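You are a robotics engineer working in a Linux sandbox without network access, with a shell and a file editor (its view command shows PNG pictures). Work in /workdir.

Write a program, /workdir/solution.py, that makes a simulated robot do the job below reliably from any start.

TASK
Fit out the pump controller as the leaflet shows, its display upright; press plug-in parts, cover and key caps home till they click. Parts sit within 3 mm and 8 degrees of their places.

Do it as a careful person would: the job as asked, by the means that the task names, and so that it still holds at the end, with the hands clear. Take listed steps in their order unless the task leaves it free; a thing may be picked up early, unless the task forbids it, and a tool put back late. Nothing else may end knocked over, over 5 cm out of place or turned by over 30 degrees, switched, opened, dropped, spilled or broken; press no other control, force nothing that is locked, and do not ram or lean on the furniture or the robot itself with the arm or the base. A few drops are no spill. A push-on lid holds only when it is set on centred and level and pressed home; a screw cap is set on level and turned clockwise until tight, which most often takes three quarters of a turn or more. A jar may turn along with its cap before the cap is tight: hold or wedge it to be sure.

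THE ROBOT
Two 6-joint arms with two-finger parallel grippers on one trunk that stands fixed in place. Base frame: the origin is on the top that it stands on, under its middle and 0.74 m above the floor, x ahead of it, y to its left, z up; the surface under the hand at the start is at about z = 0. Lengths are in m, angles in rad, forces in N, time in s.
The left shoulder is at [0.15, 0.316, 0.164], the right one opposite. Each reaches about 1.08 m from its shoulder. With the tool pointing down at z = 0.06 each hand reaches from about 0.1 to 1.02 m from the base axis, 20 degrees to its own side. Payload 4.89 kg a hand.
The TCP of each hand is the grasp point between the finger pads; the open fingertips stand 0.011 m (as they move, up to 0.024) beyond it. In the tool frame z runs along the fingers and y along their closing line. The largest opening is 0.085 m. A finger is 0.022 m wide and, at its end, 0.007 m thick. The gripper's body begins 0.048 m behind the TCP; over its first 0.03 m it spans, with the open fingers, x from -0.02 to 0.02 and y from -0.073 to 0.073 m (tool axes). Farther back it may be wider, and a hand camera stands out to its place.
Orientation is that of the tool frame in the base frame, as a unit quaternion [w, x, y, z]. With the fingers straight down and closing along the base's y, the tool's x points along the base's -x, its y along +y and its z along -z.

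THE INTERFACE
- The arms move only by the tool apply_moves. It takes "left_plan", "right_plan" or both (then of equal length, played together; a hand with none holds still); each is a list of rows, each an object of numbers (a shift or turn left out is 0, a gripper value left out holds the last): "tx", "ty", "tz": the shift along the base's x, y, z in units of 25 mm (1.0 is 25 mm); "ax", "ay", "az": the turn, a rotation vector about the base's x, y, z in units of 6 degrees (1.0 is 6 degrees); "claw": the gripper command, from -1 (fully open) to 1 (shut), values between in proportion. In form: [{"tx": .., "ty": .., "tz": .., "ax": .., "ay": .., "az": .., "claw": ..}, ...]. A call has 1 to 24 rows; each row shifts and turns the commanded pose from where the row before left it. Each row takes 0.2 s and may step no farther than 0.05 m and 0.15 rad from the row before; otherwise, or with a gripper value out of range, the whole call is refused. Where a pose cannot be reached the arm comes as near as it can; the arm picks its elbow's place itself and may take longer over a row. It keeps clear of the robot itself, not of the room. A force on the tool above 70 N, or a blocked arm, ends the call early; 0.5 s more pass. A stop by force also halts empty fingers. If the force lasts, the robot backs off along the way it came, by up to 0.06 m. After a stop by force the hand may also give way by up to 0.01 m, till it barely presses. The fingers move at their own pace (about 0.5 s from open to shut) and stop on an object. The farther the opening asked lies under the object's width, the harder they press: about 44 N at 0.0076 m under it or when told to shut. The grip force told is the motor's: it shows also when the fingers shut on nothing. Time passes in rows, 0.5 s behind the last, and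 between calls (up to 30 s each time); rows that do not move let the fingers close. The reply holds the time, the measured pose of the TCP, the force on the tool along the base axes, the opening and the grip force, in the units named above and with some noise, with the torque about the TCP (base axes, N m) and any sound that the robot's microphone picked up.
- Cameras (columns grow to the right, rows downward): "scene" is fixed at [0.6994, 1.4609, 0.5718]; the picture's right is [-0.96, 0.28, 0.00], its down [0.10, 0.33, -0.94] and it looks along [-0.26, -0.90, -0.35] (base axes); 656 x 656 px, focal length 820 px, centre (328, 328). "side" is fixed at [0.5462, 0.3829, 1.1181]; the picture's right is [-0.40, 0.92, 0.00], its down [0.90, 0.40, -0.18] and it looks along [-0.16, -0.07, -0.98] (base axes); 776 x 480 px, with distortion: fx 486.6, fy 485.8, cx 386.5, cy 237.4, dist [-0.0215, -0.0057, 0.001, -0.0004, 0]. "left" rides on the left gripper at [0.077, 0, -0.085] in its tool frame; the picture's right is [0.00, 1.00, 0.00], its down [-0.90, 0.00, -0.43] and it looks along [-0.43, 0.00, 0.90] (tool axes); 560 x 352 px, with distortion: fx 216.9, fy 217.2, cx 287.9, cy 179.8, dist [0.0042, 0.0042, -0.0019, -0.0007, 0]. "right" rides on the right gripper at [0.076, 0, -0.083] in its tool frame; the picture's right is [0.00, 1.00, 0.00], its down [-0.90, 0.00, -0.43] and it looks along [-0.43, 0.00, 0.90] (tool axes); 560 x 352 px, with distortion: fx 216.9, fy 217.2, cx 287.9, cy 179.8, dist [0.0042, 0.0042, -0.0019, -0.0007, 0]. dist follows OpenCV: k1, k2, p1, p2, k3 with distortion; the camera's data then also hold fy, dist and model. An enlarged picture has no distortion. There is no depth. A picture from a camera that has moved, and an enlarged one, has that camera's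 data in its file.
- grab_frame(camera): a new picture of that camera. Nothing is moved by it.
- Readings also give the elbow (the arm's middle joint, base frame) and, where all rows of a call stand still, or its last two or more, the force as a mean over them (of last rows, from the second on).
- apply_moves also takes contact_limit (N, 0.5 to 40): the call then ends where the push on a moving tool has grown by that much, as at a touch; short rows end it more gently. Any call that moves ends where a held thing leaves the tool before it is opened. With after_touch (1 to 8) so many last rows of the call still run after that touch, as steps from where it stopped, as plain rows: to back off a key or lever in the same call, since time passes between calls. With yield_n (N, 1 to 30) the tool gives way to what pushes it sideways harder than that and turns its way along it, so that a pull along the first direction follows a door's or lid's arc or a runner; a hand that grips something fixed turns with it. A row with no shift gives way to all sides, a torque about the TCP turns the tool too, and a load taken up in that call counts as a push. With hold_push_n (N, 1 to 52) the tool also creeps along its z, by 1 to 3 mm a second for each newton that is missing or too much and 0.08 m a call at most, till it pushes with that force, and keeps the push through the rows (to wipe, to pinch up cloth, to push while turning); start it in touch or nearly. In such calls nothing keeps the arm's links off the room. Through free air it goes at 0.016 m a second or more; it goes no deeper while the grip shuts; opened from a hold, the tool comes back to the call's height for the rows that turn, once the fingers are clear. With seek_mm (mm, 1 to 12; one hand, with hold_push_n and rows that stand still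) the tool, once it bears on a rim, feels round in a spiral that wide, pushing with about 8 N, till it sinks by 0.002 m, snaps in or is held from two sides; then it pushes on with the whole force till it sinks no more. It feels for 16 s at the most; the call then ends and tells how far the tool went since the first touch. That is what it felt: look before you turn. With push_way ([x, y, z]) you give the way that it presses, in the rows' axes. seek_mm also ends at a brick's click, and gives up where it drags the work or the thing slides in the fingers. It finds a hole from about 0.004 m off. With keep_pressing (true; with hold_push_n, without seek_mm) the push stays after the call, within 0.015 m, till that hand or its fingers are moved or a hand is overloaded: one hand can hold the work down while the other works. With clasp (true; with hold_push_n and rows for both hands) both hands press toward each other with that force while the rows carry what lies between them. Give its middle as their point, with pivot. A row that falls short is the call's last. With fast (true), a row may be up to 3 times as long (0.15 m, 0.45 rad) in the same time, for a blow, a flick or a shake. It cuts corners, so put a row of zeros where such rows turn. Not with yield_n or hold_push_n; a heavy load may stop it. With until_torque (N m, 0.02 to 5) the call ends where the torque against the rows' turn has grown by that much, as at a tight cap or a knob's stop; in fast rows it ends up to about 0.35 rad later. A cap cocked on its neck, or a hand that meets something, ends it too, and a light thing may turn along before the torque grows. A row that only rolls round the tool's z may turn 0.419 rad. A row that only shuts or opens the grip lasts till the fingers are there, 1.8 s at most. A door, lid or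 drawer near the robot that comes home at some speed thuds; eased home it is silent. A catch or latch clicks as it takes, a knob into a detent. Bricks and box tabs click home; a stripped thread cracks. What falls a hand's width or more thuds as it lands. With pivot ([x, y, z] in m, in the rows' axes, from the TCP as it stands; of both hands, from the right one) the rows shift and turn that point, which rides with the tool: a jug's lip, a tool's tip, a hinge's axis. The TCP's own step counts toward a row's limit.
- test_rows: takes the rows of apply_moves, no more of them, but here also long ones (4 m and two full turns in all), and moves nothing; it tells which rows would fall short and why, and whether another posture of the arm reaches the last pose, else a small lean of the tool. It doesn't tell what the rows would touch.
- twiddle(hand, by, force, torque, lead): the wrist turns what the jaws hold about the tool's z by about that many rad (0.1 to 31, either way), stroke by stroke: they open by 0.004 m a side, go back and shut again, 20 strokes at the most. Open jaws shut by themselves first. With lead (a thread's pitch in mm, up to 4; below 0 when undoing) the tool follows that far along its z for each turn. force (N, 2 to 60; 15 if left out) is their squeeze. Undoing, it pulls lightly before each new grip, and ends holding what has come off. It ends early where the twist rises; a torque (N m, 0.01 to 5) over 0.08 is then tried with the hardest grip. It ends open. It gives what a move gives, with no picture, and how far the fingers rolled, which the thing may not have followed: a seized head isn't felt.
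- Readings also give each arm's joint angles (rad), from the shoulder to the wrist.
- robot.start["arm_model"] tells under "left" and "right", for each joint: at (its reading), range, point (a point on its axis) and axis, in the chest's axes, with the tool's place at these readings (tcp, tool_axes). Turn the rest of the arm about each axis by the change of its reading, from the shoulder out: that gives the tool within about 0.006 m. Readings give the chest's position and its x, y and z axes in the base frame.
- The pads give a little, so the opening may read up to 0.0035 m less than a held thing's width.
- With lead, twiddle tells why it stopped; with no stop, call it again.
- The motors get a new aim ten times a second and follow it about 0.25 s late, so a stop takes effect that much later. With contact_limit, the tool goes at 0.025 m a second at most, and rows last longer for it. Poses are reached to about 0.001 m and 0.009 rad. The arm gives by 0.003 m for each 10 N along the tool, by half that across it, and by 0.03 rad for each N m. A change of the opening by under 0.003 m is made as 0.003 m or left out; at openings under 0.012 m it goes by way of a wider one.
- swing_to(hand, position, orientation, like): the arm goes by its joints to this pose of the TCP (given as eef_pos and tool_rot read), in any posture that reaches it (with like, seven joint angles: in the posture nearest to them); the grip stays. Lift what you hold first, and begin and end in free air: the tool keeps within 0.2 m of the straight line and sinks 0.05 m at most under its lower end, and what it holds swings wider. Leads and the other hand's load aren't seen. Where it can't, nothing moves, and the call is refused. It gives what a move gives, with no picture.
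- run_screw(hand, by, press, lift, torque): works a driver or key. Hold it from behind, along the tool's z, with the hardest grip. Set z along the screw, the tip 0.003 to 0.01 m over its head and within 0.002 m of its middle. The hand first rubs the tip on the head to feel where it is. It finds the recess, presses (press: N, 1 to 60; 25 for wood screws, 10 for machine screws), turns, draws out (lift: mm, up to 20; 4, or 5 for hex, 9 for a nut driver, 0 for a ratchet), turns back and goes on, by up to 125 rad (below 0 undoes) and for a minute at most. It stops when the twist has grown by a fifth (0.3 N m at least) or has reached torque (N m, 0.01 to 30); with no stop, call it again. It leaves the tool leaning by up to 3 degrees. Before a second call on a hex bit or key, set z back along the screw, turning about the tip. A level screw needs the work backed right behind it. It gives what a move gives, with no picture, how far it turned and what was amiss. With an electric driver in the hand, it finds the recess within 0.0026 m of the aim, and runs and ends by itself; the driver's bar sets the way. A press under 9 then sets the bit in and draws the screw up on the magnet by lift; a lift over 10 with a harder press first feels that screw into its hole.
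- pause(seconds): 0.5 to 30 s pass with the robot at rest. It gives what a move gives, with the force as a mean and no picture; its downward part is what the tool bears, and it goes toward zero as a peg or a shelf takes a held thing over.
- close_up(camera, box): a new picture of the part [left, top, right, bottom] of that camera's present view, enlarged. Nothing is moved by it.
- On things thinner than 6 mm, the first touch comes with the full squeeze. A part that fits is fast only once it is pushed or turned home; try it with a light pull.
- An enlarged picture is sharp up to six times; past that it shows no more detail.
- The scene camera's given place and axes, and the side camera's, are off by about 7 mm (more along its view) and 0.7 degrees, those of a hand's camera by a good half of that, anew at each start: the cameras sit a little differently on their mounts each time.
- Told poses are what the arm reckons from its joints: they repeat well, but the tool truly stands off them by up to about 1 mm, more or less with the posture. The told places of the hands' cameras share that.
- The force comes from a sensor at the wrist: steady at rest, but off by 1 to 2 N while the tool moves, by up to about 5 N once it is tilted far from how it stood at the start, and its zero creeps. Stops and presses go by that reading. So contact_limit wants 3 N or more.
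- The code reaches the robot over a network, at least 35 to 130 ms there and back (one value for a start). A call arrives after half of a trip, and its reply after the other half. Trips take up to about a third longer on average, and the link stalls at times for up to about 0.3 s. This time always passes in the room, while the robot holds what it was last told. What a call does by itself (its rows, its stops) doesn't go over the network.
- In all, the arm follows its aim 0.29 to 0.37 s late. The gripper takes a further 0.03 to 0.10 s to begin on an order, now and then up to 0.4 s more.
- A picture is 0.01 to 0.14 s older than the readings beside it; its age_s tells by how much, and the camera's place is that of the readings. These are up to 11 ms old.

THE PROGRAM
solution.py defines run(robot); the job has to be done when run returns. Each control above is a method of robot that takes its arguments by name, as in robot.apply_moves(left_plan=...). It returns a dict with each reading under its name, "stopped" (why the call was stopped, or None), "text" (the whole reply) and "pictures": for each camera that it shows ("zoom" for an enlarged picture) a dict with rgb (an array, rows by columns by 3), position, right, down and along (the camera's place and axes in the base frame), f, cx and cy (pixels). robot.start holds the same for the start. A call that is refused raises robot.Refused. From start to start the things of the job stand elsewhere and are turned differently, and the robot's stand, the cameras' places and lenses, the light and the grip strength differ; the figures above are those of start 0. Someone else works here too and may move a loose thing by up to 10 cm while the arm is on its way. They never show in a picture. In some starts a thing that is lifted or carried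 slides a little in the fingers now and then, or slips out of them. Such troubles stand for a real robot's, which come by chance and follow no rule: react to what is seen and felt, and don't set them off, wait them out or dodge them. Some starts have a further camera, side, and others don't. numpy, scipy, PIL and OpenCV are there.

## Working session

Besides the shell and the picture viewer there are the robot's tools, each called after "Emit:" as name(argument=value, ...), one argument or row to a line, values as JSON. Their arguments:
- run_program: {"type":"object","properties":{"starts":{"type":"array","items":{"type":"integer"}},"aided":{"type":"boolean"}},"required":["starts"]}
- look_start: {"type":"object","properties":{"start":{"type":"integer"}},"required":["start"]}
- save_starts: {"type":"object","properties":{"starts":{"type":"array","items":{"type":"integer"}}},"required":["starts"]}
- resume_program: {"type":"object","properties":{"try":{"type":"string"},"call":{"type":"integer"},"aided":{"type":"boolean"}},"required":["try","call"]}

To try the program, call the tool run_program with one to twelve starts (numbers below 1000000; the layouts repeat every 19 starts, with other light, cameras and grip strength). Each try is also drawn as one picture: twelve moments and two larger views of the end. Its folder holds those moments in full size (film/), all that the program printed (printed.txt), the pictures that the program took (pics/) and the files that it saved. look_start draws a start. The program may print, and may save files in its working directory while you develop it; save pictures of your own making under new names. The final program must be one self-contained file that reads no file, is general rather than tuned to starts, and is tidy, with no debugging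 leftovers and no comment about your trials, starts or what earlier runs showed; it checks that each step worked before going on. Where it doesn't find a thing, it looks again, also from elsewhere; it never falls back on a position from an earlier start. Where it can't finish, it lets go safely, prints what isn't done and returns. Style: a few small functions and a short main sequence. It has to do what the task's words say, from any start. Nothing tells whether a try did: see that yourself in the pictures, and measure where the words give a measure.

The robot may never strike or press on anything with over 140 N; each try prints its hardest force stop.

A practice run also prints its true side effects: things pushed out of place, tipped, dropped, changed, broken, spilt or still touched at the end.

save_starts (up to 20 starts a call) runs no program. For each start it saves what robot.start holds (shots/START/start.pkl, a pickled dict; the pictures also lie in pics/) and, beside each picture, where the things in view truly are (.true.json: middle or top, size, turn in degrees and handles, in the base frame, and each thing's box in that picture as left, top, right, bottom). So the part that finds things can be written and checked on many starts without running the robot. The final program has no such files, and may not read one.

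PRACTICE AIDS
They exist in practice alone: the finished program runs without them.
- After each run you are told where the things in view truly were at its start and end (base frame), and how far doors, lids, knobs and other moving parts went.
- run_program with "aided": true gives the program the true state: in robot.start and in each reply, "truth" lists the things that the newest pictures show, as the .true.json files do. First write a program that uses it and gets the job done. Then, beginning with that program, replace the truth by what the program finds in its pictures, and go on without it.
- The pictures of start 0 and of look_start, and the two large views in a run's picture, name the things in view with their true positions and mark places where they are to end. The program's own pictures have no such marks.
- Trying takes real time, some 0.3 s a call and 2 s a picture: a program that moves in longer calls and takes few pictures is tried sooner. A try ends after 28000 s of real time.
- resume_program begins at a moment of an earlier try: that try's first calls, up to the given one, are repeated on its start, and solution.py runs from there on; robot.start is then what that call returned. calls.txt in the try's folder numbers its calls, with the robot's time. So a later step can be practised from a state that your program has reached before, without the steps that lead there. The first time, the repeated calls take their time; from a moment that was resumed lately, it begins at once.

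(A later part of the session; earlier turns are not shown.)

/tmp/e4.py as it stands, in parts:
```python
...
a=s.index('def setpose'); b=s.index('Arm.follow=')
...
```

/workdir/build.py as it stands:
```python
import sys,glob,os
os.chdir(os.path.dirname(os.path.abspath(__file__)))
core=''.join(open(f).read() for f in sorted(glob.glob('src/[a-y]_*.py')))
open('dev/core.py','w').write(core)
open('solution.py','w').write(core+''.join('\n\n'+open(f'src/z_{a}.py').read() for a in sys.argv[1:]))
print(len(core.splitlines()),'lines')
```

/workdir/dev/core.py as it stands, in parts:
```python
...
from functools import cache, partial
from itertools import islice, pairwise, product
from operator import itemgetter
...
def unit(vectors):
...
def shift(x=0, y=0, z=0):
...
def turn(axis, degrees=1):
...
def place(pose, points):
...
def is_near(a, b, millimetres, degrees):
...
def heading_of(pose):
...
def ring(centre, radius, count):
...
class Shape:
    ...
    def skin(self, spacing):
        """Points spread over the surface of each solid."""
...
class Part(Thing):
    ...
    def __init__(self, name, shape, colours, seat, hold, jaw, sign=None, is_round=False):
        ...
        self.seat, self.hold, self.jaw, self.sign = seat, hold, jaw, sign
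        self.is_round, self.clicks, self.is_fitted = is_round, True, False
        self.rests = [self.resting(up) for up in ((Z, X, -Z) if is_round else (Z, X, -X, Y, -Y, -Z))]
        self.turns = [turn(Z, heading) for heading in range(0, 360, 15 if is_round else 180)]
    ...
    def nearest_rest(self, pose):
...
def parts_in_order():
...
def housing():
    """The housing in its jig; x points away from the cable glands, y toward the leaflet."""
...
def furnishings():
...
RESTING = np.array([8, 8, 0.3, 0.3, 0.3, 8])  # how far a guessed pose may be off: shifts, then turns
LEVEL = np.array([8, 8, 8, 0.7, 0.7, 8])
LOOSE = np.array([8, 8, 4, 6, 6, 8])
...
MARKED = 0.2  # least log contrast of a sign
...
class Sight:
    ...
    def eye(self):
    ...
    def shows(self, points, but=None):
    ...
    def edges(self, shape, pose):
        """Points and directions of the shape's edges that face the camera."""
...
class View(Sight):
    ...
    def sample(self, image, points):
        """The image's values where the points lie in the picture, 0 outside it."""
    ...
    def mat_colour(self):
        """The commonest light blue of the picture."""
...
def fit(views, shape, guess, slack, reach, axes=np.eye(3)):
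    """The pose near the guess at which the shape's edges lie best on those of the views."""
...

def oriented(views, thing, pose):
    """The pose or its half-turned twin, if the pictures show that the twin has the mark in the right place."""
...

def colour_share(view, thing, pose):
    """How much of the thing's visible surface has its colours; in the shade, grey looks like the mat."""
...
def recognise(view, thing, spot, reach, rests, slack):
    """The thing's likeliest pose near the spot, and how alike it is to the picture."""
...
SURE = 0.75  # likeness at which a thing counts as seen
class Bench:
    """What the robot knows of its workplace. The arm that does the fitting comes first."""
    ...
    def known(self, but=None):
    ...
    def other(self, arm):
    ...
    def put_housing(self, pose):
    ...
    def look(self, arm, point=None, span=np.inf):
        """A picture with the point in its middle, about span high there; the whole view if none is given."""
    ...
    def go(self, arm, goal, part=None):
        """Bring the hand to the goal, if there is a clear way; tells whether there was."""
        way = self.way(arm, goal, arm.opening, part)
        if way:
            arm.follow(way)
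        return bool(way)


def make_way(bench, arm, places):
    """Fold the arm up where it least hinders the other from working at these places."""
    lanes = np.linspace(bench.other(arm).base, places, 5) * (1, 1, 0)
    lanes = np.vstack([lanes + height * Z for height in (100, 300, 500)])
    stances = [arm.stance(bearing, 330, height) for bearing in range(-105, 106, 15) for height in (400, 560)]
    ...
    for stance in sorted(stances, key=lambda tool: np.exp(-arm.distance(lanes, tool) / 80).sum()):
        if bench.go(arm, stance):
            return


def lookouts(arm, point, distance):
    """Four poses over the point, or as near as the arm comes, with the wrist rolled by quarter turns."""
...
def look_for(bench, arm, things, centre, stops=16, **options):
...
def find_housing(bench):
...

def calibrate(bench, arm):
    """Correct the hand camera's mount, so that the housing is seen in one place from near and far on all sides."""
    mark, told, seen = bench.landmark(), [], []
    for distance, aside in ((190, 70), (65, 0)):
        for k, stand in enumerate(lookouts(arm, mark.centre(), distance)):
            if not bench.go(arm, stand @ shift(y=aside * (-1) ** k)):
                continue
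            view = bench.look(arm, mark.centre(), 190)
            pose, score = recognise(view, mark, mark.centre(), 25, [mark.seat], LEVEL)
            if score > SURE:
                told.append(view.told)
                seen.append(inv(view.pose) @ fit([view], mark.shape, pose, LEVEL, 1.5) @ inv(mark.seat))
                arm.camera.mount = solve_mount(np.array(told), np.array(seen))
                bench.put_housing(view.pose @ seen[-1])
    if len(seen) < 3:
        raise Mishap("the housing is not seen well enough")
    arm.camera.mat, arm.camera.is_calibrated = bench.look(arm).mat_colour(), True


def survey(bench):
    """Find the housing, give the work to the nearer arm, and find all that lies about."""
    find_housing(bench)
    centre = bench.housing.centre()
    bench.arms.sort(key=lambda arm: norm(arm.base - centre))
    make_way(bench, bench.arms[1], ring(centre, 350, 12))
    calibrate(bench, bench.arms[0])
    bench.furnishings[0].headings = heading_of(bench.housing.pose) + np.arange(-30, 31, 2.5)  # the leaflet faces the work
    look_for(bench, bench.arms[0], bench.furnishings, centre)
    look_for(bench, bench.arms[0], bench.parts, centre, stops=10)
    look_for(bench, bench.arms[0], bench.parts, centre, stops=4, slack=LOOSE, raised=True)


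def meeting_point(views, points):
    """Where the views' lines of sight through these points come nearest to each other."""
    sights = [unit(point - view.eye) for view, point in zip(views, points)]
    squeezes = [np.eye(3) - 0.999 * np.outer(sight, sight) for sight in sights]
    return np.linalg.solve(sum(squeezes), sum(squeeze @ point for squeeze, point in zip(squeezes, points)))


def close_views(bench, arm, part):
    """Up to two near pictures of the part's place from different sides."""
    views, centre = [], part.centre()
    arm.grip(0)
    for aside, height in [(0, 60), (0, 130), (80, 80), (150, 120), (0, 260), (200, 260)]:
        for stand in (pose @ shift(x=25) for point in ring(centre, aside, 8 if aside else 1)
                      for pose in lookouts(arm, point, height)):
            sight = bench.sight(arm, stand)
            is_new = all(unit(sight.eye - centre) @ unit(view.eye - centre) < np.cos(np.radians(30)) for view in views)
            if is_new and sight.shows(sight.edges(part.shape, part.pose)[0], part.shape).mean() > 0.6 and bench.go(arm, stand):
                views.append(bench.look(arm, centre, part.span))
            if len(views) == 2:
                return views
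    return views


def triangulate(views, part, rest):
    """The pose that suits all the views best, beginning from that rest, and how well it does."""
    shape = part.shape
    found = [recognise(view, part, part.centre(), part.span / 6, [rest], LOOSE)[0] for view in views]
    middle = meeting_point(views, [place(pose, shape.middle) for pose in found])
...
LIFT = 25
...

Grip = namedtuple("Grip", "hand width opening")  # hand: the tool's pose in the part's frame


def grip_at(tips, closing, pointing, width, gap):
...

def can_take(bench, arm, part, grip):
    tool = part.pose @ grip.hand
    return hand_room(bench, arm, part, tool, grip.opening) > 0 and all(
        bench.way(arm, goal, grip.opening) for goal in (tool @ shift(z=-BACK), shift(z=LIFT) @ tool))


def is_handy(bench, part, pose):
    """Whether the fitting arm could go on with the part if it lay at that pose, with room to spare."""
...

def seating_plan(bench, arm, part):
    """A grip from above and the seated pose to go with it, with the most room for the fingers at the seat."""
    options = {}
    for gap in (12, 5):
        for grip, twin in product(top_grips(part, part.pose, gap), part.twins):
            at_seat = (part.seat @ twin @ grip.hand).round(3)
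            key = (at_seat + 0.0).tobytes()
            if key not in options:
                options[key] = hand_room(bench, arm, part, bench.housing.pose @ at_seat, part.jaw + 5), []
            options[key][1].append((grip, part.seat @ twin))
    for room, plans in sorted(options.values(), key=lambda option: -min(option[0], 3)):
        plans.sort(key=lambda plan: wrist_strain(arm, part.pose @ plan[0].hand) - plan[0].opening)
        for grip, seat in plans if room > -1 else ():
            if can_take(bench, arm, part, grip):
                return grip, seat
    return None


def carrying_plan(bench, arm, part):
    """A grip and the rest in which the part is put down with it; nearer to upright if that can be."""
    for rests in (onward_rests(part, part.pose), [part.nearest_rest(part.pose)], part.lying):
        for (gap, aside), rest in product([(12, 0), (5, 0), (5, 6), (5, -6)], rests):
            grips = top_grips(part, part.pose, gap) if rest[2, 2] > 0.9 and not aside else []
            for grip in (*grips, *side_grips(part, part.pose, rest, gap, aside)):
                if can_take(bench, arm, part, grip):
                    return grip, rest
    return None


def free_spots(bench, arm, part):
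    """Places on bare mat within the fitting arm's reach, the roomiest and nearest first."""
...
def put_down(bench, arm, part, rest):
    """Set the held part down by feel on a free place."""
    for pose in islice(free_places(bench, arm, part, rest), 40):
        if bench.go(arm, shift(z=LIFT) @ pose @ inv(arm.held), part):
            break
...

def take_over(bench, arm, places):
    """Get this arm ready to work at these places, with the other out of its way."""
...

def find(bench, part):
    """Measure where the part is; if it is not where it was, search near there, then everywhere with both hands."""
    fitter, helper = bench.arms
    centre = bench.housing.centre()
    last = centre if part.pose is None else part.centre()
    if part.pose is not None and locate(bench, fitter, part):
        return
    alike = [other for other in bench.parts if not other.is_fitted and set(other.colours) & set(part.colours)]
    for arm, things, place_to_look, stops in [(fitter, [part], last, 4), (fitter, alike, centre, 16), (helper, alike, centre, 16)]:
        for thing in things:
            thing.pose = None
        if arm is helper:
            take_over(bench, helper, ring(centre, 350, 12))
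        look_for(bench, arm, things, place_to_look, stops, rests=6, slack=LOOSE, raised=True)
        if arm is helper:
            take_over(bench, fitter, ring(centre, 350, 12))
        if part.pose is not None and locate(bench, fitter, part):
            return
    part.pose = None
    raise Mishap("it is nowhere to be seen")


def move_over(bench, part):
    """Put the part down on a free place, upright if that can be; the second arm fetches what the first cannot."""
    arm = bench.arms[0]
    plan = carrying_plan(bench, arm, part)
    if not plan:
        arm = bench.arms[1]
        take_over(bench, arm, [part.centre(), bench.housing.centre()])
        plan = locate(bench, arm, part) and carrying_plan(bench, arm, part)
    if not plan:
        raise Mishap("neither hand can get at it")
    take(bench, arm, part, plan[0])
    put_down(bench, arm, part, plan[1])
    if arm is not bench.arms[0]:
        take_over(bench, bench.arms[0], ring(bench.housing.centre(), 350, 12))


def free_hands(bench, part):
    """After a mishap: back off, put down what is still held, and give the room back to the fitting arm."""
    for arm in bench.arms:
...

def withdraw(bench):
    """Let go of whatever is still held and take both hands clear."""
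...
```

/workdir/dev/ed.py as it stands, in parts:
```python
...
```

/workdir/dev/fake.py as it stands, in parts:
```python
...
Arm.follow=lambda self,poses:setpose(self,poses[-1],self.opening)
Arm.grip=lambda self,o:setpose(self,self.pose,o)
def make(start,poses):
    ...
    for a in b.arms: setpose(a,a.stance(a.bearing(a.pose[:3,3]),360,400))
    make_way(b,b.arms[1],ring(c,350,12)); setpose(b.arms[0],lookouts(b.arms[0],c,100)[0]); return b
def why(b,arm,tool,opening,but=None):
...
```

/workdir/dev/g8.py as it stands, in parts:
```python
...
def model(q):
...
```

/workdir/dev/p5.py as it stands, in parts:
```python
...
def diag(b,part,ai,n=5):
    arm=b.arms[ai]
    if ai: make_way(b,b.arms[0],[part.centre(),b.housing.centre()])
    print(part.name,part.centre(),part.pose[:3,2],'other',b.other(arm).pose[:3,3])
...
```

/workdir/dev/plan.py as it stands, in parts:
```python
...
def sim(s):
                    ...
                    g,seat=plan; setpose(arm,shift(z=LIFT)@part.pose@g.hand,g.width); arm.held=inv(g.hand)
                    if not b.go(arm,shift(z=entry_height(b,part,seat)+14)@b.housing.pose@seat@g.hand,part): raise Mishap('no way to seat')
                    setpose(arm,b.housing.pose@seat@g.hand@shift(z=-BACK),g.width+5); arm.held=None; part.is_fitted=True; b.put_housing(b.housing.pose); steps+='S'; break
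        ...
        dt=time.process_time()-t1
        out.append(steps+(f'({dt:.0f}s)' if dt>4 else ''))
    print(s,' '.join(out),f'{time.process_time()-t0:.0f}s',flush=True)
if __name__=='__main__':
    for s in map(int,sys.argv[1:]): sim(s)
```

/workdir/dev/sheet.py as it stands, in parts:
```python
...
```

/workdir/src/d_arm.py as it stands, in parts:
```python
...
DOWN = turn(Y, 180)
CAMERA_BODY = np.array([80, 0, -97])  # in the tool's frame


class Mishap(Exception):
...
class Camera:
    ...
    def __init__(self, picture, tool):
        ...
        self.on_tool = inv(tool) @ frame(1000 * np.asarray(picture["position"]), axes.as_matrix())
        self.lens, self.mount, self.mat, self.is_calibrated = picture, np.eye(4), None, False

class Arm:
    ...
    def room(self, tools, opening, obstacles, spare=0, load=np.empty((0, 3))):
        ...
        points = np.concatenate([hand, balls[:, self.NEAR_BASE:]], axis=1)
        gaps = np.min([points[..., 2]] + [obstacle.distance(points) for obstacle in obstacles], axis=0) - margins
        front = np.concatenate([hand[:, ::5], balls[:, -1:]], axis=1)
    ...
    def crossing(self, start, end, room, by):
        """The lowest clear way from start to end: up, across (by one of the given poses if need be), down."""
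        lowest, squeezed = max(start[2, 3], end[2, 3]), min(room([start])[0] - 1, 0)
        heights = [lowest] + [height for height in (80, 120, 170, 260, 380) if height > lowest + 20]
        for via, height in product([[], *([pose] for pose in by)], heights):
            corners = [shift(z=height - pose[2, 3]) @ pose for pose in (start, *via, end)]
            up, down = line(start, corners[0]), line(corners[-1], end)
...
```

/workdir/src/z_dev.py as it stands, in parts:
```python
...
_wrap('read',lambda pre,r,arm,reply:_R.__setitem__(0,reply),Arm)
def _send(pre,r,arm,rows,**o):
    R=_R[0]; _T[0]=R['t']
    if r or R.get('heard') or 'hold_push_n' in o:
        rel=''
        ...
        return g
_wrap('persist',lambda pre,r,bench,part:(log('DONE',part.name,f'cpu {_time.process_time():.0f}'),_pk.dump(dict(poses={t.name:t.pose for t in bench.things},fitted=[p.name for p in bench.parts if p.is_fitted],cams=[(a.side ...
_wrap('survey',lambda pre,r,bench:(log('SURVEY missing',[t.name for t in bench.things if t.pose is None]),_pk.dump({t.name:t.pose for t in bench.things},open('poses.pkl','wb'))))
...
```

View /workdir/v/a.jpg

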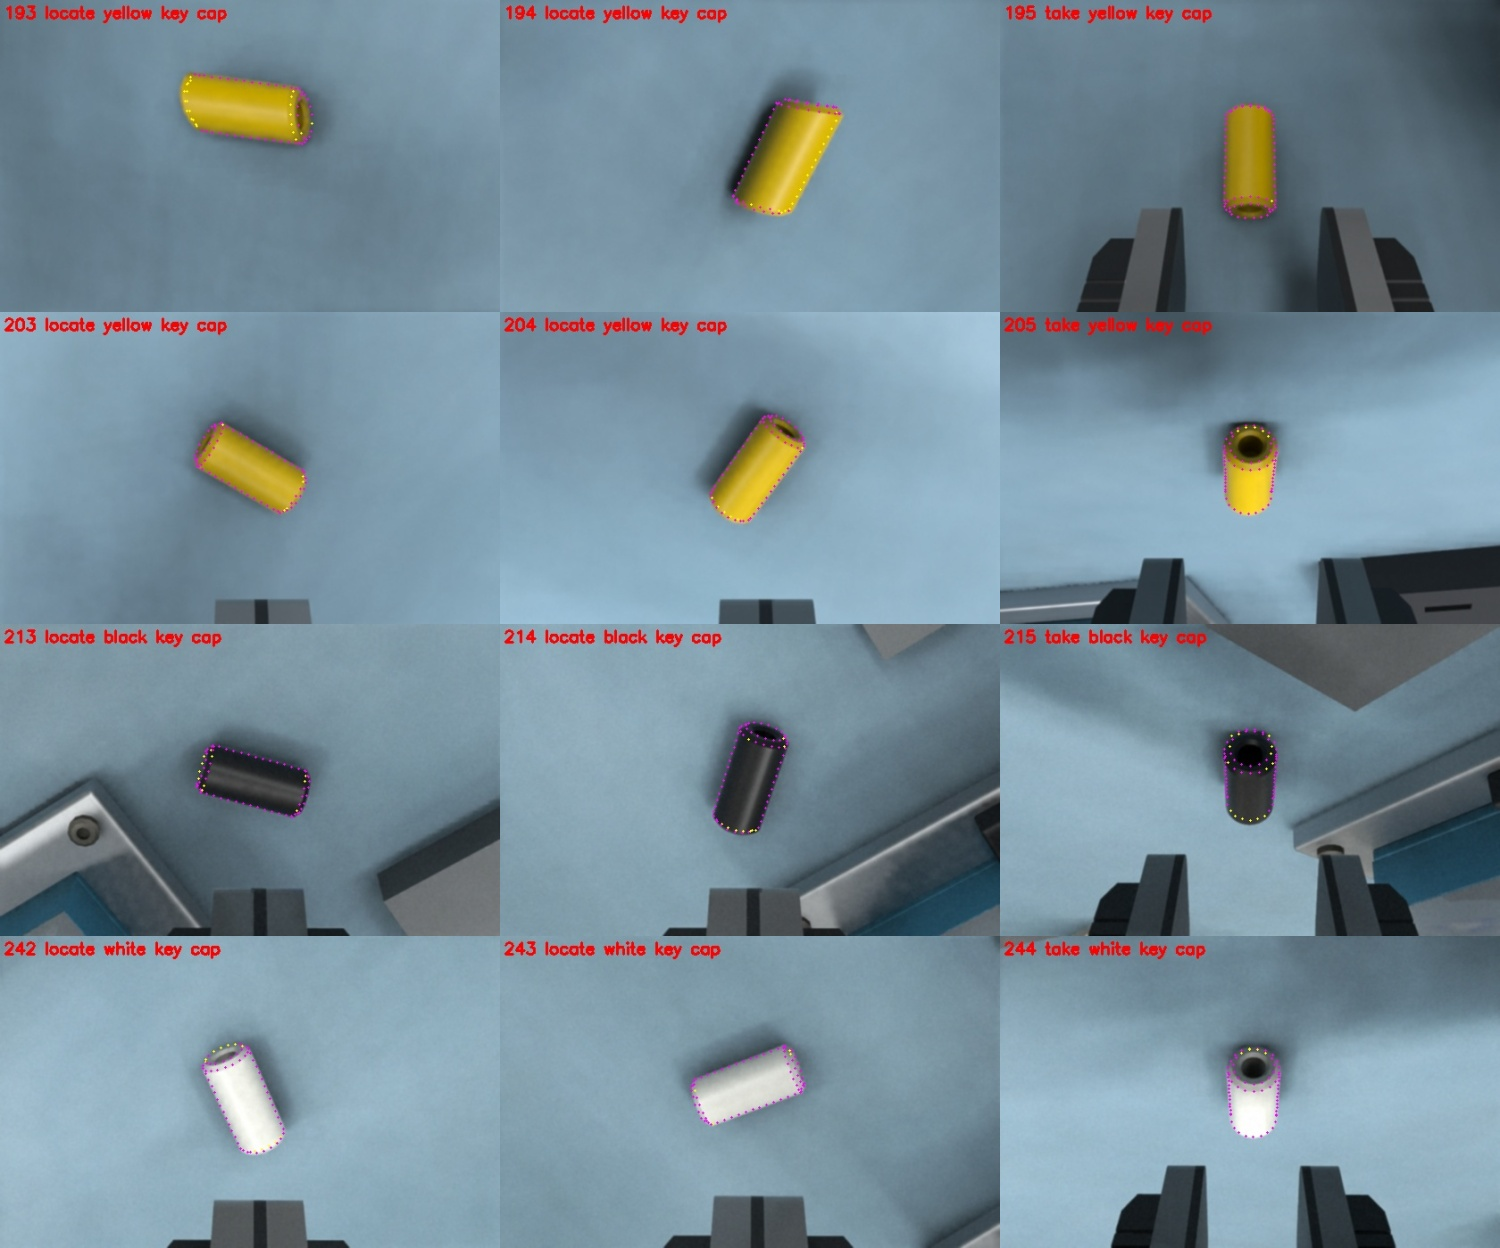

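```bash
cd /workdir/dev; cat > s1.py <<'E'
from rep import *
R=[]
for f in sorted(glob.glob('runs/01[6-9]_start*/v*_locate.pkl')+glob.glob('runs/01[6-9]_start*/v*_hold.pkl')):
    D=pickle.load(open(f,'rb'))
    if 'cap' not in D['name'] or 'capac' in D['name']: continue
    D=build(D); p=D['part']; pose=D['pose'] if 'pose' in D else D['tool']@D['now']
    *marks,normal,half=p.sign
    for v in D['views']:
        q=fit([v],p.shape,pose,RESTING,2)
        for twin in (q,q@half):
            pts=[place(twin,m) for m in marks]; c=unit(v.eye-pts[1][0])@twin[:3,:3]@normal
            if c>0.25 and v.shows(pts[1],p.shape).all():
                l,d=(np.median(v.sample(v.rgb,e).sum(1))+15 for e in pts); R.append((p.name[:3],round(c,2),round(float(np.log(l/d)),2)))
for n in ('bla','whi','yel','red'): print(n,' '.join(f'{c}:{x}' for m,c,x in sorted(R) if m==n))
E
python3 s1.py
```

```text
bla 0.26:-0.02 0.28:0.02 0.28:0.36 0.29:-0.02 0.29:-0.0 0.29:0.0 0.3:-0.01 0.3:0.56 0.35:0.0 0.35:0.98 0.36:-0.01 0.36:1.22 0.37:-0.02 0.37:0.0 0.37:0.97 0.38:-0.01 0.38:0.43 0.39:-0.01 0.46:-0.04 0.48:0.0 0.53:-0.01 0.53:-0.01 0.53:-0.01 0.53:0.0 0.53:-0.0 0.53:0.0 0.53:0.01 0.53:0.01 0.77:0.03 0.78:-0.04 0.79:-0.0 0.79:0.03 0.8:0.03 0.81:0.06 0.88:-0.01 0.88:0.01 0.89:-0.02 0.89:-0.01 0.89:-0.01 0.89:0.01 0.9:-0.01 0.9:0.02 0.91:-0.0 0.92:0.02 0.93:-0.01 0.93:0.01 0.94:-0.0 0.97:0.0
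whi 0.28:0.02 0.28:0.06 0.28:0.16 0.28:0.17 0.29:0.01 0.34:0.24 0.34:0.72 0.35:0.0 0.35:0.1 0.35:0.26 0.36:0.37 0.39:0.01 0.58:0.01 0.78:-0.13 0.79:-0.16 0.79:-0.0 0.8:-0.15 0.81:-0.12 0.88:-0.0 0.89:0.0 0.89:0.01 0.89:0.01 0.9:-0.0 0.9:0.0 0.91:0.0 0.92:0.0 0.93:-0.01 0.94:-0.01 0.97:-0.0
yel 0.29:0.02 0.31:0.59 0.31:0.61 0.31:0.61 0.31:0.64 0.31:0.73 0.33:0.01 0.34:0.31 0.34:0.33 0.35:0.3 0.35:0.33 0.36:0.03 0.36:0.17 0.37:-0.01 0.37:0.41 0.38:0.0 0.38:0.35 0.38:0.59 0.39:0.75 0.77:-0.12 0.78:-0.19 0.79:1.35 0.8:-0.12 0.81:-0.09 0.88:0.01 0.89:0.0 0.89:0.0 0.89:0.01 0.9:-0.01 0.9:0.0 0.9:0.01 0.9:0.01 0.92:0.0 0.93:0.01
red 0.28:0.02 0.29:0.36 0.34:-0.01 0.34:0.46 0.35:0.46 0.37:0.0 0.37:0.52 0.37:0.53 0.38:0.44 0.38:0.9 0.41:-0.01 0.77:0.02 0.78:0.0 0.8:0.01 0.81:0.03 0.88:-0.0 0.88:0.0 0.88:0.01 0.89:-0.0 0.89:-0.0 0.89:0.01 0.9:0.0 0.9:0.01 0.91:0.0 0.92:-0.01 0.93:0.01 0.94:-0.01
```

```bash
cd /workdir; ls runs/017_start1/film; python3 - <<'E'
import cv2,glob,numpy as np
fs=sorted(glob.glob('/workdir/runs/017_start1/film/*'))[:12]
ims=[cv2.resize(cv2.imread(f)[250:450,150:450],None,fx=1.25,fy=1.25) for f in fs]
for im,f in zip(ims,fs): cv2.putText(im,f.split('/')[-1],(2,15),0,0.5,(0,0,255),1)
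cv2.imwrite('/workdir/v/a.jpg',np.vstack([np.hstack(ims[i:i+4]) for i in (0,4,8)]))
E
grep -E 'DONE|cover' runs/017_start1/log.txt | head -20 | cut -c1-150
```

```text
00_0s.png
01_52s.png
02_106s.png
03_151s.png
04_241s.png
05_372s.png
06_578s.png
07_761s.png
08_943s.png
09_1106s.png
10_1364s.png
11_1617s.png
[100|81] identify #26 no [('cover', 0.33)] (68.1,587.5,0.0) +z off=0.0 yaw=43.6 0.3s
[100|82] identify #27 OK [('cover', 0.95)] (313.1,-108.5,0.0) +z off=0.0 yaw=-127.3 0.3s
[239|190] DONE grey plug cpu 31
[459|360] DONE orange plug cpu 47
[572|440] DONE green plug cpu 52
[646|494] DONE blue relay cpu 55
[724|548] DONE flow module cpu 58
[832|628] DONE black relay cpu 63
[938|709] DONE yellow fuse cpu 68
[1041|788] DONE red fuse cpu 72
[1085|819] DONE capacitor cpu 75
[1129|849] DONE display cpu 77
[1140|856] locate cover left False ['#194', '#195'] [0.12, 0.18] (313.1,-108.5,0.0) +z off=0.0 yaw=-127.3 moved [0.0, 0.0, 0.0] [0.0, 0.0, 0.0]
[1155|866] identify #201 no [('cover', 0.61)] (416.2,215.5,31.8) +z off=2.3 yaw=45.5 0.5s
[1163|871] identify #203 no [('cover', 0.66)] (403.8,231.3,21.8) +z off=1.7 yaw=-134.9 0.5s
[1168|875] identify #205 no [('cover', 0.41)] (64.2,591.3,0.7) +z off=4.4 yaw=-134.7 0.3s
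[1168|876] identify #206 OK [('cover', 0.97)] (381.3,-172.5,1.2) +z off=0.2 yaw=-135.0 0.4s
[1181|883] locate cover left True ['#207', '#208'] [0.77, 1.0] (381.0,-173.0,0.0) +z off=0.0 yaw=-134.8 moved [-0.3, -0.5, -1.2] [0.1, -0.2, 0.2]
[1181|883] seating_plan cover left False 0.6s
[1181|883] carrying_plan cover left False 0.9s
```

View /workdir/v/a.jpg

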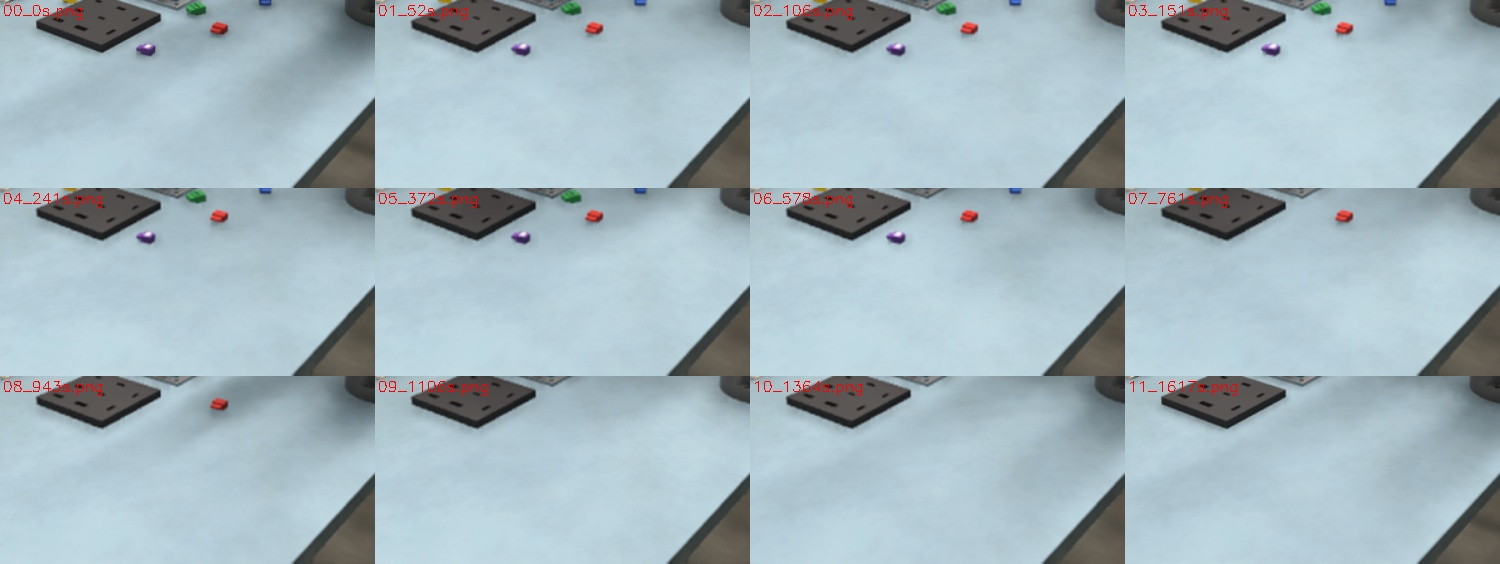

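```bash
cd /workdir; python3 - <<'E'
import sys; sys.path.insert(0,'dev')
from ed import *
# --- sign
between('c_vision','def oriented(','def colour_share','''def facing(sight, thing, pose):
    """How squarely the camera faces the thing's sign, as a cosine."""
    _, dark, normal, _ = thing.sign
    return unit(sight.eye - place(pose, dark[0])) @ pose[:3, :3] @ normal


def oriented(views, thing, pose):
    """The pose or its half-turned twin, if the pictures show that the twin has the sign in the right place."""
    if not thing.sign:
        return pose
    *marks, _, half = thing.sign
    evidence = 0
    for view, (twin, side) in product(views, [(pose, 1), (pose @ half, -1)]):
        points = [place(twin, mark) for mark in marks]
        if view.shows(points[1], thing.shape).all():
            light, dark = (np.median(view.sample(view.rgb, each).sum(1)) + 15 for each in points)
            evidence += side * max(facing(view, thing, twin) - 0.3, 0) * (np.log(light / dark) - MARKED)
    return pose if evidence >= 0 else pose @ half


''')
# --- arm
sub('d_arm',('''CAMERA_BODY = np.array([80, 0, -97])  # in the tool's frame
''','''CAMERA_BODY = np.array([80, 0, -97])  # in the tool's frame
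ALOFT = 110  # with the TCP this high, hand and load pass over all loose things
'''),
("self.lens, self.mount, self.mat, self.is_calibrated = picture, np.eye(4), None, False","self.lens, self.mount, self.mat = picture, np.eye(4), None"),
("np.min([points[..., 2]] + [","np.min([points[..., 2] + 2] + ["),
('''        """The lowest clear way from start to end: up, across (by one of the given poses if need be), down."""
        lowest, squeezed = max(start[2, 3], end[2, 3]), min(room([start])[0] - 1, 0)
        heights = [lowest] + [height for height in (80, 120, 170, 260, 380) if height > lowest + 20]
        for via, height in product([[], *([pose] for pose in by)], heights):
''','''        """A clear way from start to end: up, across (by one of the given poses if need be), down."""
        heights = dict.fromkeys(max(start[2, 3], end[2, 3], height) for height in (ALOFT, 170, 260, 380, 75, 0))
        squeezed = min(room([start])[0] - 1, 0)
        for via, height in product([[], *([pose] for pose in by)], heights):
'''))
sub('e_bench',('''        """Bring the hand to the goal, if there is a clear way; tells whether there was."""
        way = self.way(arm, goal, arm.opening, part)
        if way:
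            arm.follow(way)
        return bool(way)
''','''        """Bring the hand to the goal if there is a clear way, coming down by feel; tells whether there was."""
        way = self.way(arm, goal, arm.opening, part)
        if way:
            descent = max((k + 1 for k, pose in enumerate(way) if pose[2, 3] > ALOFT - 1), default=len(way))
            arm.follow(way[:descent])
            if arm.send(way[descent:], contact_limit=6):
                raise Mishap("something is in the way")
        return bool(way)
'''),
('''def make_way(bench, arm, places):
    """Fold the arm up where it least hinders the other from working at these places."""
    lanes = np.linspace(bench.other(arm).base, places, 5) * (1, 1, 0)
''','''def make_way(bench, worker):
    """Fold the other arm up where it least hinders this one from working round the housing."""
    arm = bench.other(worker)
    lanes = np.linspace(worker.base, ring(bench.housing.centre(), 350, 12), 5) * (1, 1, 0)
'''))
between('e_bench','def calibrate(','def meeting_point','''def calibrate(bench, arm):
    """Correct the hand camera's mount, so that the housing is seen in one place from near and far on all sides."""
    mark, told, seen = bench.housing, [], []
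    for distance, aside in ((190, 70), (65, 0)):
        for k, stand in enumerate(lookouts(arm, mark.centre(), distance)):
            if not bench.go(arm, stand @ shift(y=aside * (-1) ** k)):
                continue
            view = bench.look(arm, mark.centre(), 190)
            pose, score = recognise(view, mark, mark.centre(), 25, mark.rests, LEVEL)
            if score > SURE:
                told.append(view.told)
                seen.append(inv(view.pose) @ fit([view], mark.shape, pose, LEVEL, 1.5))
                arm.camera.mount = solve_mount(np.array(told), np.array(seen))
                bench.put_housing(view.pose @ seen[-1])
    if len(seen) < 3 and arm is bench.arms[0]:
        raise Mishap("the housing is not seen well enough")
    arm.camera.mat = bench.look(arm).mat_colour()


def find_parts(bench, arm):
    """Look afresh for all the parts that are still to be fitted."""
    loose = [part for part in bench.parts if not part.is_fitted]
    for part in loose:
        part.pose = None
    look_for(bench, arm, loose, bench.housing.centre(), stops=10)
    look_for(bench, arm, loose, bench.housing.centre(), stops=4, rests=6, slack=LOOSE, raised=True)


def survey(bench):
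    """Find the housing, give the work to the nearer arm, and find all that lies about."""
    find_housing(bench)
    bench.arms.sort(key=lambda arm: norm(arm.base - bench.housing.centre()))
    for arm in reversed(bench.arms):
        make_way(bench, arm)
        calibrate(bench, arm)
    bench.furnishings[0].headings = heading_of(bench.housing.pose) + np.arange(-30, 31, 2.5)  # the leaflet faces the work
    look_for(bench, bench.arms[0], bench.furnishings, bench.housing.centre())
    find_parts(bench, bench.arms[0])


''')
between('e_bench','def close_views(','def triangulate','''def close_views(bench, arm, part):
    """Up to two near pictures of the part's place from different sides, with its sign in view if that can be."""
    views, centre = [], part.centre()
    arm.grip(0)
    rings = [(0, ALOFT), (80, ALOFT), (150, 130), (0, 260), (200, 260)]
    stands = [pose @ shift(x=25) for aside, height in rings
              for point in ring(centre * (1, 1, 0), aside, 8 if aside else 1) for pose in lookouts(arm, point, height)]
    sights = [(stand, bench.sight(arm, stand)) for stand in stands]
    if part.sign:
        sights.sort(key=lambda pair: all(facing(pair[1], part, pose) < 0.5 for pose in (part.pose, part.pose @ part.sign[-1])))
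    for stand, sight in sights:
        is_new = all(unit(sight.eye - centre) @ unit(view.eye - centre) < np.cos(np.radians(30)) for view in views)
        if is_new and sight.shows(sight.edges(part.shape, part.pose)[0], part.shape).mean() > 0.6 and bench.go(arm, stand):
            views.append(bench.look(arm, centre, part.span))
        if len(views) == 2:
            break
    return views


''')
# --- planning
between('f_job','def can_take(','def is_handy','''def choose(bench, arm, part, plans):
    """The first of the plans whose grip the arm can get to; untried grips with room to spare come first."""
    rated = []
    for plan in plans:
        tool = part.pose @ plan.grip.hand
        room = hand_room(bench, arm, part, tool, plan.grip.opening)
        if room > 0:
            rated.append((sum(is_near(tool, tried, 15, 25) for tried in part.tried), -min(room // 1, 3), tool, plan))
    for *_, tool, plan in sorted(rated, key=itemgetter(0, 1)):
        if all(bench.way(arm, goal, plan.grip.opening) for goal in (tool @ shift(z=-BACK), shift(z=LIFT) @ tool)):
            return plan
    return None


''')
between('f_job','def seating_plan(','def free_spots','''def seating_plan(bench, arm, part):
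    """A grip from above and the seated pose to go with it, with the most room for the fingers at the seat."""
    @cache
    def room_at_seat(heading):
        tool = bench.housing.pose @ part.seat @ turn(Z, heading) @ top_grips(part, part.seat, 0)[0].hand
        return min(hand_room(bench, arm, part, tool, part.jaw + 5) // 1, 3) - wrist_strain(arm, tool)

    rated = []
    for grip in top_grips(part, part.pose, 12) + top_grips(part, part.pose, 5):
        rooms = [(room_at_seat(round(heading_of(twin @ grip.hand @ turn(Z, 90))) % 360), twin) for twin in part.twins]
        room, twin = max(rooms, key=itemgetter(0))
        rated.append((room + grip.opening / 100 - wrist_strain(arm, part.pose @ grip.hand), room, Plan(grip, part.seat @ twin)))
    return choose(bench, arm, part, [plan for _, room, plan in sorted(rated, key=itemgetter(0), reverse=True) if room > -2])


def carrying_plan(bench, arm, part):
    """A grip and the rest in which the part is put down with it; nearer to upright if that can be."""
    for rests in (onward_rests(part, part.pose), [part.nearest_rest(part.pose)], part.lying):
        plans = []
        for (gap, aside), rest in product([(12, 0), (5, 0), (5, 6), (5, -6)], rests):
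            grips = top_grips(part, part.pose, gap) if rest[2, 2] > 0.9 and not aside else []
            plans += [Plan(grip, rest) for grip in (*grips, *side_grips(part, part.pose, rest, gap, aside))]
        if plan := choose(bench, arm, part, plans):
            return plan
    return None


''')
sub('f_job',('''Grip = namedtuple("Grip", "hand width opening")  # hand: the tool's pose in the part's frame
''','''Grip = namedtuple("Grip", "hand width opening")  # hand: the tool's pose in the part's frame
Plan = namedtuple("Plan", "grip goal")  # goal: the part's seated pose in the housing, or its rest on the bench
'''),
('''    tool = part.pose @ grip.hand
    arm.follow([tool @ shift(z=10 - BACK)])
''','''    tool = part.pose @ grip.hand
    part.tried.append(tool)
    arm.follow([tool @ shift(z=10 - BACK)])
'''),
('''    """Set the held part down by feel on a free place."""
    for pose in islice(free_places(bench, arm, part, rest), 40):
''','''    """Set the held part down by feel on a free place, or else where it was taken."""
    for pose in chain(islice(free_places(bench, arm, part, rest), 40), [part.tried[-1] @ arm.held]):
'''))
between('f_job','def take_over(','def withdraw','''def find(bench, part):
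    """Measure where the part is; if it is not where it was, search near there, then everywhere with both hands."""
    fitter, centre = bench.arms[0], bench.housing.centre()
    last = centre if part.pose is None else part.centre()
    if part.pose is not None and locate(bench, fitter, part):
        return
    alike = [other for other in bench.parts if not other.is_fitted and set(other.colours) & set(part.colours)]
    for arm, things, spot, stops in [(fitter, [part], last, 4)] + [(arm, alike, centre, 16) for arm in bench.arms]:
        for thing in things:
            thing.pose = None
        make_way(bench, arm)
        look_for(bench, arm, things, spot, stops, rests=6, slack=LOOSE, raised=True)
        make_way(bench, fitter)
        if part.pose is not None and locate(bench, fitter, part):
            return
    part.pose = None
    raise Mishap("it is nowhere to be seen")


def move_over(bench, part):
    """Put the part down on a free place, upright if that can be; the second arm fetches what the first cannot."""
    arm = bench.arms[0]
    plan = carrying_plan(bench, arm, part)
    if not plan:
        arm = bench.arms[1]
        make_way(bench, arm)
        plan = locate(bench, arm, part) and carrying_plan(bench, arm, part)
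    if not plan:
        raise Mishap("neither hand can get at it")
    take(bench, arm, part, plan.grip)
    put_down(bench, arm, part, plan.goal)
    make_way(bench, bench.arms[0])


def free_hands(bench, part):
    """After a mishap: back off, put down what is still held, and give the room back to the fitting arm."""
    for arm in bench.arms:
        if arm.held is not None and arm.opening < 4:
            part.pose, arm.held = arm.pose @ arm.held, None
        if arm.held is None and arm.pose[2, 3] < 130:
            arm.follow([arm.pose @ shift(z=-BACK)])
        elif arm.held is not None:
            arm.follow([shift(z=LIFT) @ arm.pose])
            check_hold(bench, arm, part)
            put_down(bench, arm, part, part.nearest_rest(part.pose))
    make_way(bench, bench.arms[0])


def fit_part(bench, part):
    arm = bench.arms[0]
    for _ in range(5):
        find(bench, part)
        if plan := seating_plan(bench, arm, part):
            take(bench, arm, part, plan.grip)
            return press_in(bench, arm, part, plan.goal)
        move_over(bench, part)
    raise Mishap("it cannot be taken from above")


def persist(bench, part, tries=10):
    """Fit the part, beginning afresh after each mishap, and looking round again when they keep coming."""
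    for count in range(tries):
        try:
            if count:
                free_hands(bench, part)
            if count % 3 == 2:
                find_parts(bench, bench.arms[0])
            return fit_part(bench, part)
        except Mishap as mishap:
            print(f"{part.name}: {mishap}")
    free_hands(bench, part)
    raise Mishap(f"the {part.name} could not be fitted")


''')
sub('e_bench',('''        if bench.go(arm, stance):
            return
''','''        if is_near(arm.pose, stance, 20, 5) or bench.go(arm, stance):
            return
'''))
sub('b_things',("self.is_round, self.clicks, self.is_fitted = is_round, True, False","self.is_round, self.clicks, self.is_fitted = is_round, True, False\n        self.tried = []  # the tool's poses at which it has been reached for"))
sub('a_geometry',("import islice,","import chain, islice,"))
s=open('dev/fake.py').read()
s=s.replace("make_way(b,b.arms[1],ring(c,350,12))","make_way(b,b.arms[0])").replace("Arm.grip=","Arm.send=lambda self,poses,**k:setpose(self,poses[-1],self.opening) if poses else None\nArm.grip=")
open('dev/fake.py','w').write(s)
s=open('dev/p5.py').read().replace("make_way(b,b.arms[0],[part.centre(),b.housing.centre()])","make_way(b,arm)"); open('dev/p5.py','w').write(s)
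sub('z_dev',(",a.camera.is_calibrated",""),("def _send(pre,r,arm,rows,**o):\n","def _send(pre,r,arm,rows,**o):\n    if not rows: return\n"))
E
python3 build.py dev; python3 dev/smoke.py; cd dev; python3 - <<'E'
from fake import *
p=parts_in_order()[0]
for g in top_grips(p,np.eye(4),5): print(heading_of(g.hand), heading_of(g.hand@turn(Z,90)))
p=parts_in_order()[-1]
g0=top_grips(p,np.eye(4),5)[0]
for g in top_grips(p,np.eye(4),5)[:3]: h=round(heading_of(g.hand@turn(Z,90))); print(h,np.abs(turn(Z,h)@g0.hand-g.hand).max())
E
```

```text
1404 lines
end 0.0 14 1
smoke ok
90.0 1.2722218725854067e-14
-90.00000000000001 -180.0
0 0.0
15 0.0
30 0.0
```

```bash
cd /workdir/dev; cat > plan2.py <<'E'
# offline planning test: real surveyed layouts (S) or random ones (rS)
from st import *
from plan import layout
def real(s):
    fs=[f for f in glob.glob('runs/*/poses.pkl') if int(re.findall(r'start(\d+)',f)[0])%19==s and int(f[5:8])>=14]
    if not fs: return None
    P=pickle.load(open(max(fs),'rb')); L=layout(s)
    return {k:P.get(k) if P.get(k) is not None else L[k] for k in L}
def random_layout(seed):
    rng=np.random.default_rng(seed); have=[s for s in range(19) if real(s)]; s=rng.choice(have); P=real(s)
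    b=make(s,P); H=P['housing']
    for p in b.parts: p.pose=None
    Ls=[layout(k) for k in range(19) if (k==2)==(s==2)]
    for p in [b.parts[10]]+b.parts:
        while p.pose is None:
            L=Ls[rng.integers(len(Ls))]; names=['cover'] if p.name=='cover' else [n for n in L if n not in ('cover','housing','leaflet') and 'holder' not in n] if s==2 else [n for n in L if (('cap' in n or n=='display') and 'cap' in p.name or p.name=='display' and 'cap' in n or n==p.name)]
            src=L.get(names[rng.integers(len(names))])
            if src is None: continue
            xy=(H@inv(L['housing'])@src)[:2,3]+rng.normal(0,25,2)
            rest=p.rests[0] if p.name in('cover','display','capacitor') else p.rests[1]
            pose=shift(*xy)@turn(Z,rng.uniform(0,360))@rest; pts=place(pose,p.shape.skin(5))
            if min(t.distance(pts).min() for t in b.known())>15 and min(norm((pts-a.base)[:,:2],axis=1).min() for a in b.arms)>110 and place(inv(P['leaflet']),pts)[:,1].max()<0 or 0: p.pose=pose
            elif p.name=='cover' and min(t.distance(pts).min() for t in b.known())>15: p.pose=pose
    return s,{t.name:t.pose for t in b.things}
def sim(tag,only=None):
    s,P=random_layout(int(tag[1:])) if tag[0]=='r' else (int(tag),real(int(tag)))
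    if P is None: return
    b=make(s,P); out=[]; t0=time.process_time()
    Bench.look=lambda b,a,*k:b.sight(a,a.pose)
    for part in b.parts:
        steps=''; arm=b.arms[0]; t1=time.process_time()
        if only and part.name!=only: part.is_fitted=True; b.put_housing(b.housing.pose); continue
        if only: return b,part
        at=part.centre().round()[:2]
        try:
            for k in range(5):
                arm=b.arms[0]; n=len(close_views(b,arm,part))
                if n<2: steps+=f'v{n}'
                plan=seating_plan(b,arm,part)
                if plan:
                    g,seat=plan; setpose(arm,shift(z=LIFT)@part.pose@g.hand,g.width); arm.held=inv(g.hand)
                    if not b.go(arm,shift(z=entry_height(b,part,seat)+14)@b.housing.pose@seat@g.hand,part): raise Mishap('no way to seat')
                    setpose(arm,b.housing.pose@seat@g.hand@shift(z=-BACK),g.width+5); arm.held=None; part.is_fitted=True; b.put_housing(b.housing.pose); steps+='S'; break
                plan=carrying_plan(b,arm,part)
                if not plan:
                    arm=b.arms[1]; make_way(b,arm); n=len(close_views(b,arm,part)); plan=carrying_plan(b,arm,part); steps+='h'+(f'v{n}' if n<2 else '')
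                if not plan: raise Mishap('no grip')
                g,rest=plan; part.tried.append(part.pose@g.hand); setpose(arm,shift(z=LIFT)@part.pose@g.hand,g.width); arm.held=inv(g.hand)
                for pose in islice(free_places(b,arm,part,rest),40):
                    if b.go(arm,shift(z=LIFT)@pose@g.hand,part): break
                else: pose=part.pose; steps+='(back)'
                part.pose=pose; setpose(arm,pose@g.hand@shift(z=-BACK),g.width+12); arm.held=None
                steps+=('U' if rest[2,2]>.9 else 'L')+('' if g.opening-g.width>6 else "'")
                make_way(b,b.arms[0])
            else: raise Mishap('loop')
        except Mishap as e:
            steps+=f'!{e} {part.name}@{at}'; part.is_fitted=True; b.put_housing(b.housing.pose)
            for a in b.arms: a.held=None; setpose(a,a.stance(a.bearing(a.pose[:3,3]) if a is b.arms[0] else 45*-a.sense,360,400))
            make_way(b,b.arms[0])
        dt=time.process_time()-t1
        out.append(steps+(f'({dt:.0f}s)' if dt>10 else ''))
    print(tag,f'L{s}' if tag[0]=='r' else '',' '.join(out),f'{time.process_time()-t0:.0f}s',flush=True)
if __name__=='__main__':
    for s in sys.argv[1:]: sim(s)
E
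export OMP_NUM_THREADS=1; (python3 plan2.py 0 1 2 3 > /tmp/a.txt 2>&1 & python3 plan2.py 4 5 13 14 > /tmp/b.txt 2>&1; wait); cat /tmp/a.txt /tmp/b.txt
```

```text
/workdir/dev/core.py:1129: RuntimeWarning: invalid value encountered in scalar floor_divide
  return min(hand_room(bench, arm, part, tool, part.jaw + 5) // 1, 3) - wrist_strain(arm, tool)
0  LUS LUS LUS LUS LUS LUS US US US US S LUS L'US LUS LUS 48s
1  LUS LUS LUS US US LUS LUS LUS S S S LUS US US US 25s
2  US US US US LUS US LUS US US S S LUS hLhLhUS(105s) LUS LUS 137s
3  US LUS US LUS US US US LUS S S S LUS US LUS(12s) US 34s
/workdir/dev/core.py:1129: RuntimeWarning: invalid value encountered in scalar floor_divide
  return min(hand_room(bench, arm, part, tool, part.jaw + 5) // 1, 3) - wrist_strain(arm, tool)
4  US US LUS LUS LUS LUS US US S US S LUS LUS US LUS 28s
5  US US LUS LUS US US LUS LUS S S S LUS US LUS LUS 30s
13  U'S LUS US US LUS LUS US US US S S v1hLUS(444s) LUS LUS LUS 481s
14  LUS US US US LUS US US LUS S U'S S LUS LUS US LUS 31s
```

```bash
cd /workdir
python3 - <<'E'
import sys; sys.path.insert(0,'dev')
from ed import *
sub('f_job',("min(hand_room(bench, arm, part, tool, part.jaw + 5) // 1, 3)","min(np.floor(hand_room(bench, arm, part, tool, part.jaw + 5)), 3)"))
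E
python3 build.py dev; cd dev; export OMP_NUM_THREADS=1; cat > q1.py <<'E'
from plan2 import *
import cProfile,pstats
b,part=sim(sys.argv[1],sys.argv[2]); arm=b.arms[0]; print(part.centre(),part.pose[:3,2],'other',b.arms[1].pose[:3,3])
from p5 import diag
Bench.look=lambda b,a,*k:b.sight(a,a.pose)
t=time.time(); print('views',len(close_views(b,arm,part)),round(time.time()-t),arm.pose[:3,3])
for rest in (part.rests[0],part.nearest_rest(part.pose)):
    R=[(hand_room(b,arm,part,part.pose@g.hand,g.opening),g) for g in side_grips(part,part.pose,rest,5,0)]
    for r,g in sorted(R,key=lambda x:-x[0])[:6]:
        tool=part.pose@g.hand; t=time.time(); w=b.way(arm,tool@shift(z=-BACK),g.opening) is not None if r>0 else None
        print(r.round(1),tool[:3,2].round(2).tolist(),g.width,arm.rolls(tool[None]).round(),w,round(time.time()-t,1),[(h,gaps(b,arm,shift(z=h)@tool@shift(z=-BACK),g.opening,None,12)) for h in (0,60,120)])
E
timeout 500 python3 q1.py 13 'black key cap'
```

```text
1404 lines
[ 121.  -127.9    6. ] [-0.2  1.  -0. ] other [ 293.2 -186.5  560. ]
views 1 28 [ 97.9 -38.3 110. ]
-10.6 [0.11, -0.56, -0.82] 12.0 [11.] None 0.0 [(0, {'mast': (5.8, [28.0, -28.0, -72.0]), 'mast/ball': (-0.6, 18)}), (60, {}), (120, {})]
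-19.1 [0.13, -0.69, -0.71] 12.0 [11.] None 0.0 [(0, {'mast': (-3.6, [20.0, -65.0, -80.0]), 'mast/ball': (-9.1, 16)}), (60, {'mast/ball': (-9.1, 16)}), (120, {'mast/ball': (-9.1, 16)})]
-inf [0.15, -0.8, -0.57] 12.0 [-171.] None 0.0 [(0, {'mast': (-19.6, [-20.0, 51.0, -80.0]), 'mast/ball': (13.0, 18)}), (60, {'mast': (7.7, [-56.0, 17.0, -72.0]), 'mast/ball': (13.0, 18)}), (120, {'mast/ball': (13.0, 18)})]
-inf [0.13, -0.69, -0.71] 12.0 [-169.] None 0.0 [(0, {'mast': (-3.6, [-20.0, 65.0, -80.0]), 'mast/ball': (-9.1, 16)}), (60, {'mast/ball': (-9.1, 16)}), (120, {'mast/ball': (-9.1, 16)})]
3.4 [0.0, -0.0, -1.0] 26.0 [-80.] False 1.1 [(0, {}), (60, {}), (120, {})]
3.4 [0.0, -0.0, -1.0] 26.0 [100.] False 1.2 [(0, {}), (60, {}), (120, {})]
3.4 [-0.34, -0.06, -0.94] 26.0 [-70.] False 1.0 [(0, {}), (60, {}), (120, {})]
3.4 [-0.34, -0.06, -0.94] 26.0 [110.] False 1.2 [(0, {}), (60, {}), (120, {})]
3.3 [-0.46, -0.09, -0.88] 26.0 [-65.] False 1.1 [(0, {}), (60, {}), (120, {})]
3.3 [-0.46, -0.09, -0.88] 26.0 [115.] False 1.2 [(0, {}), (60, {}), (120, {})]
```

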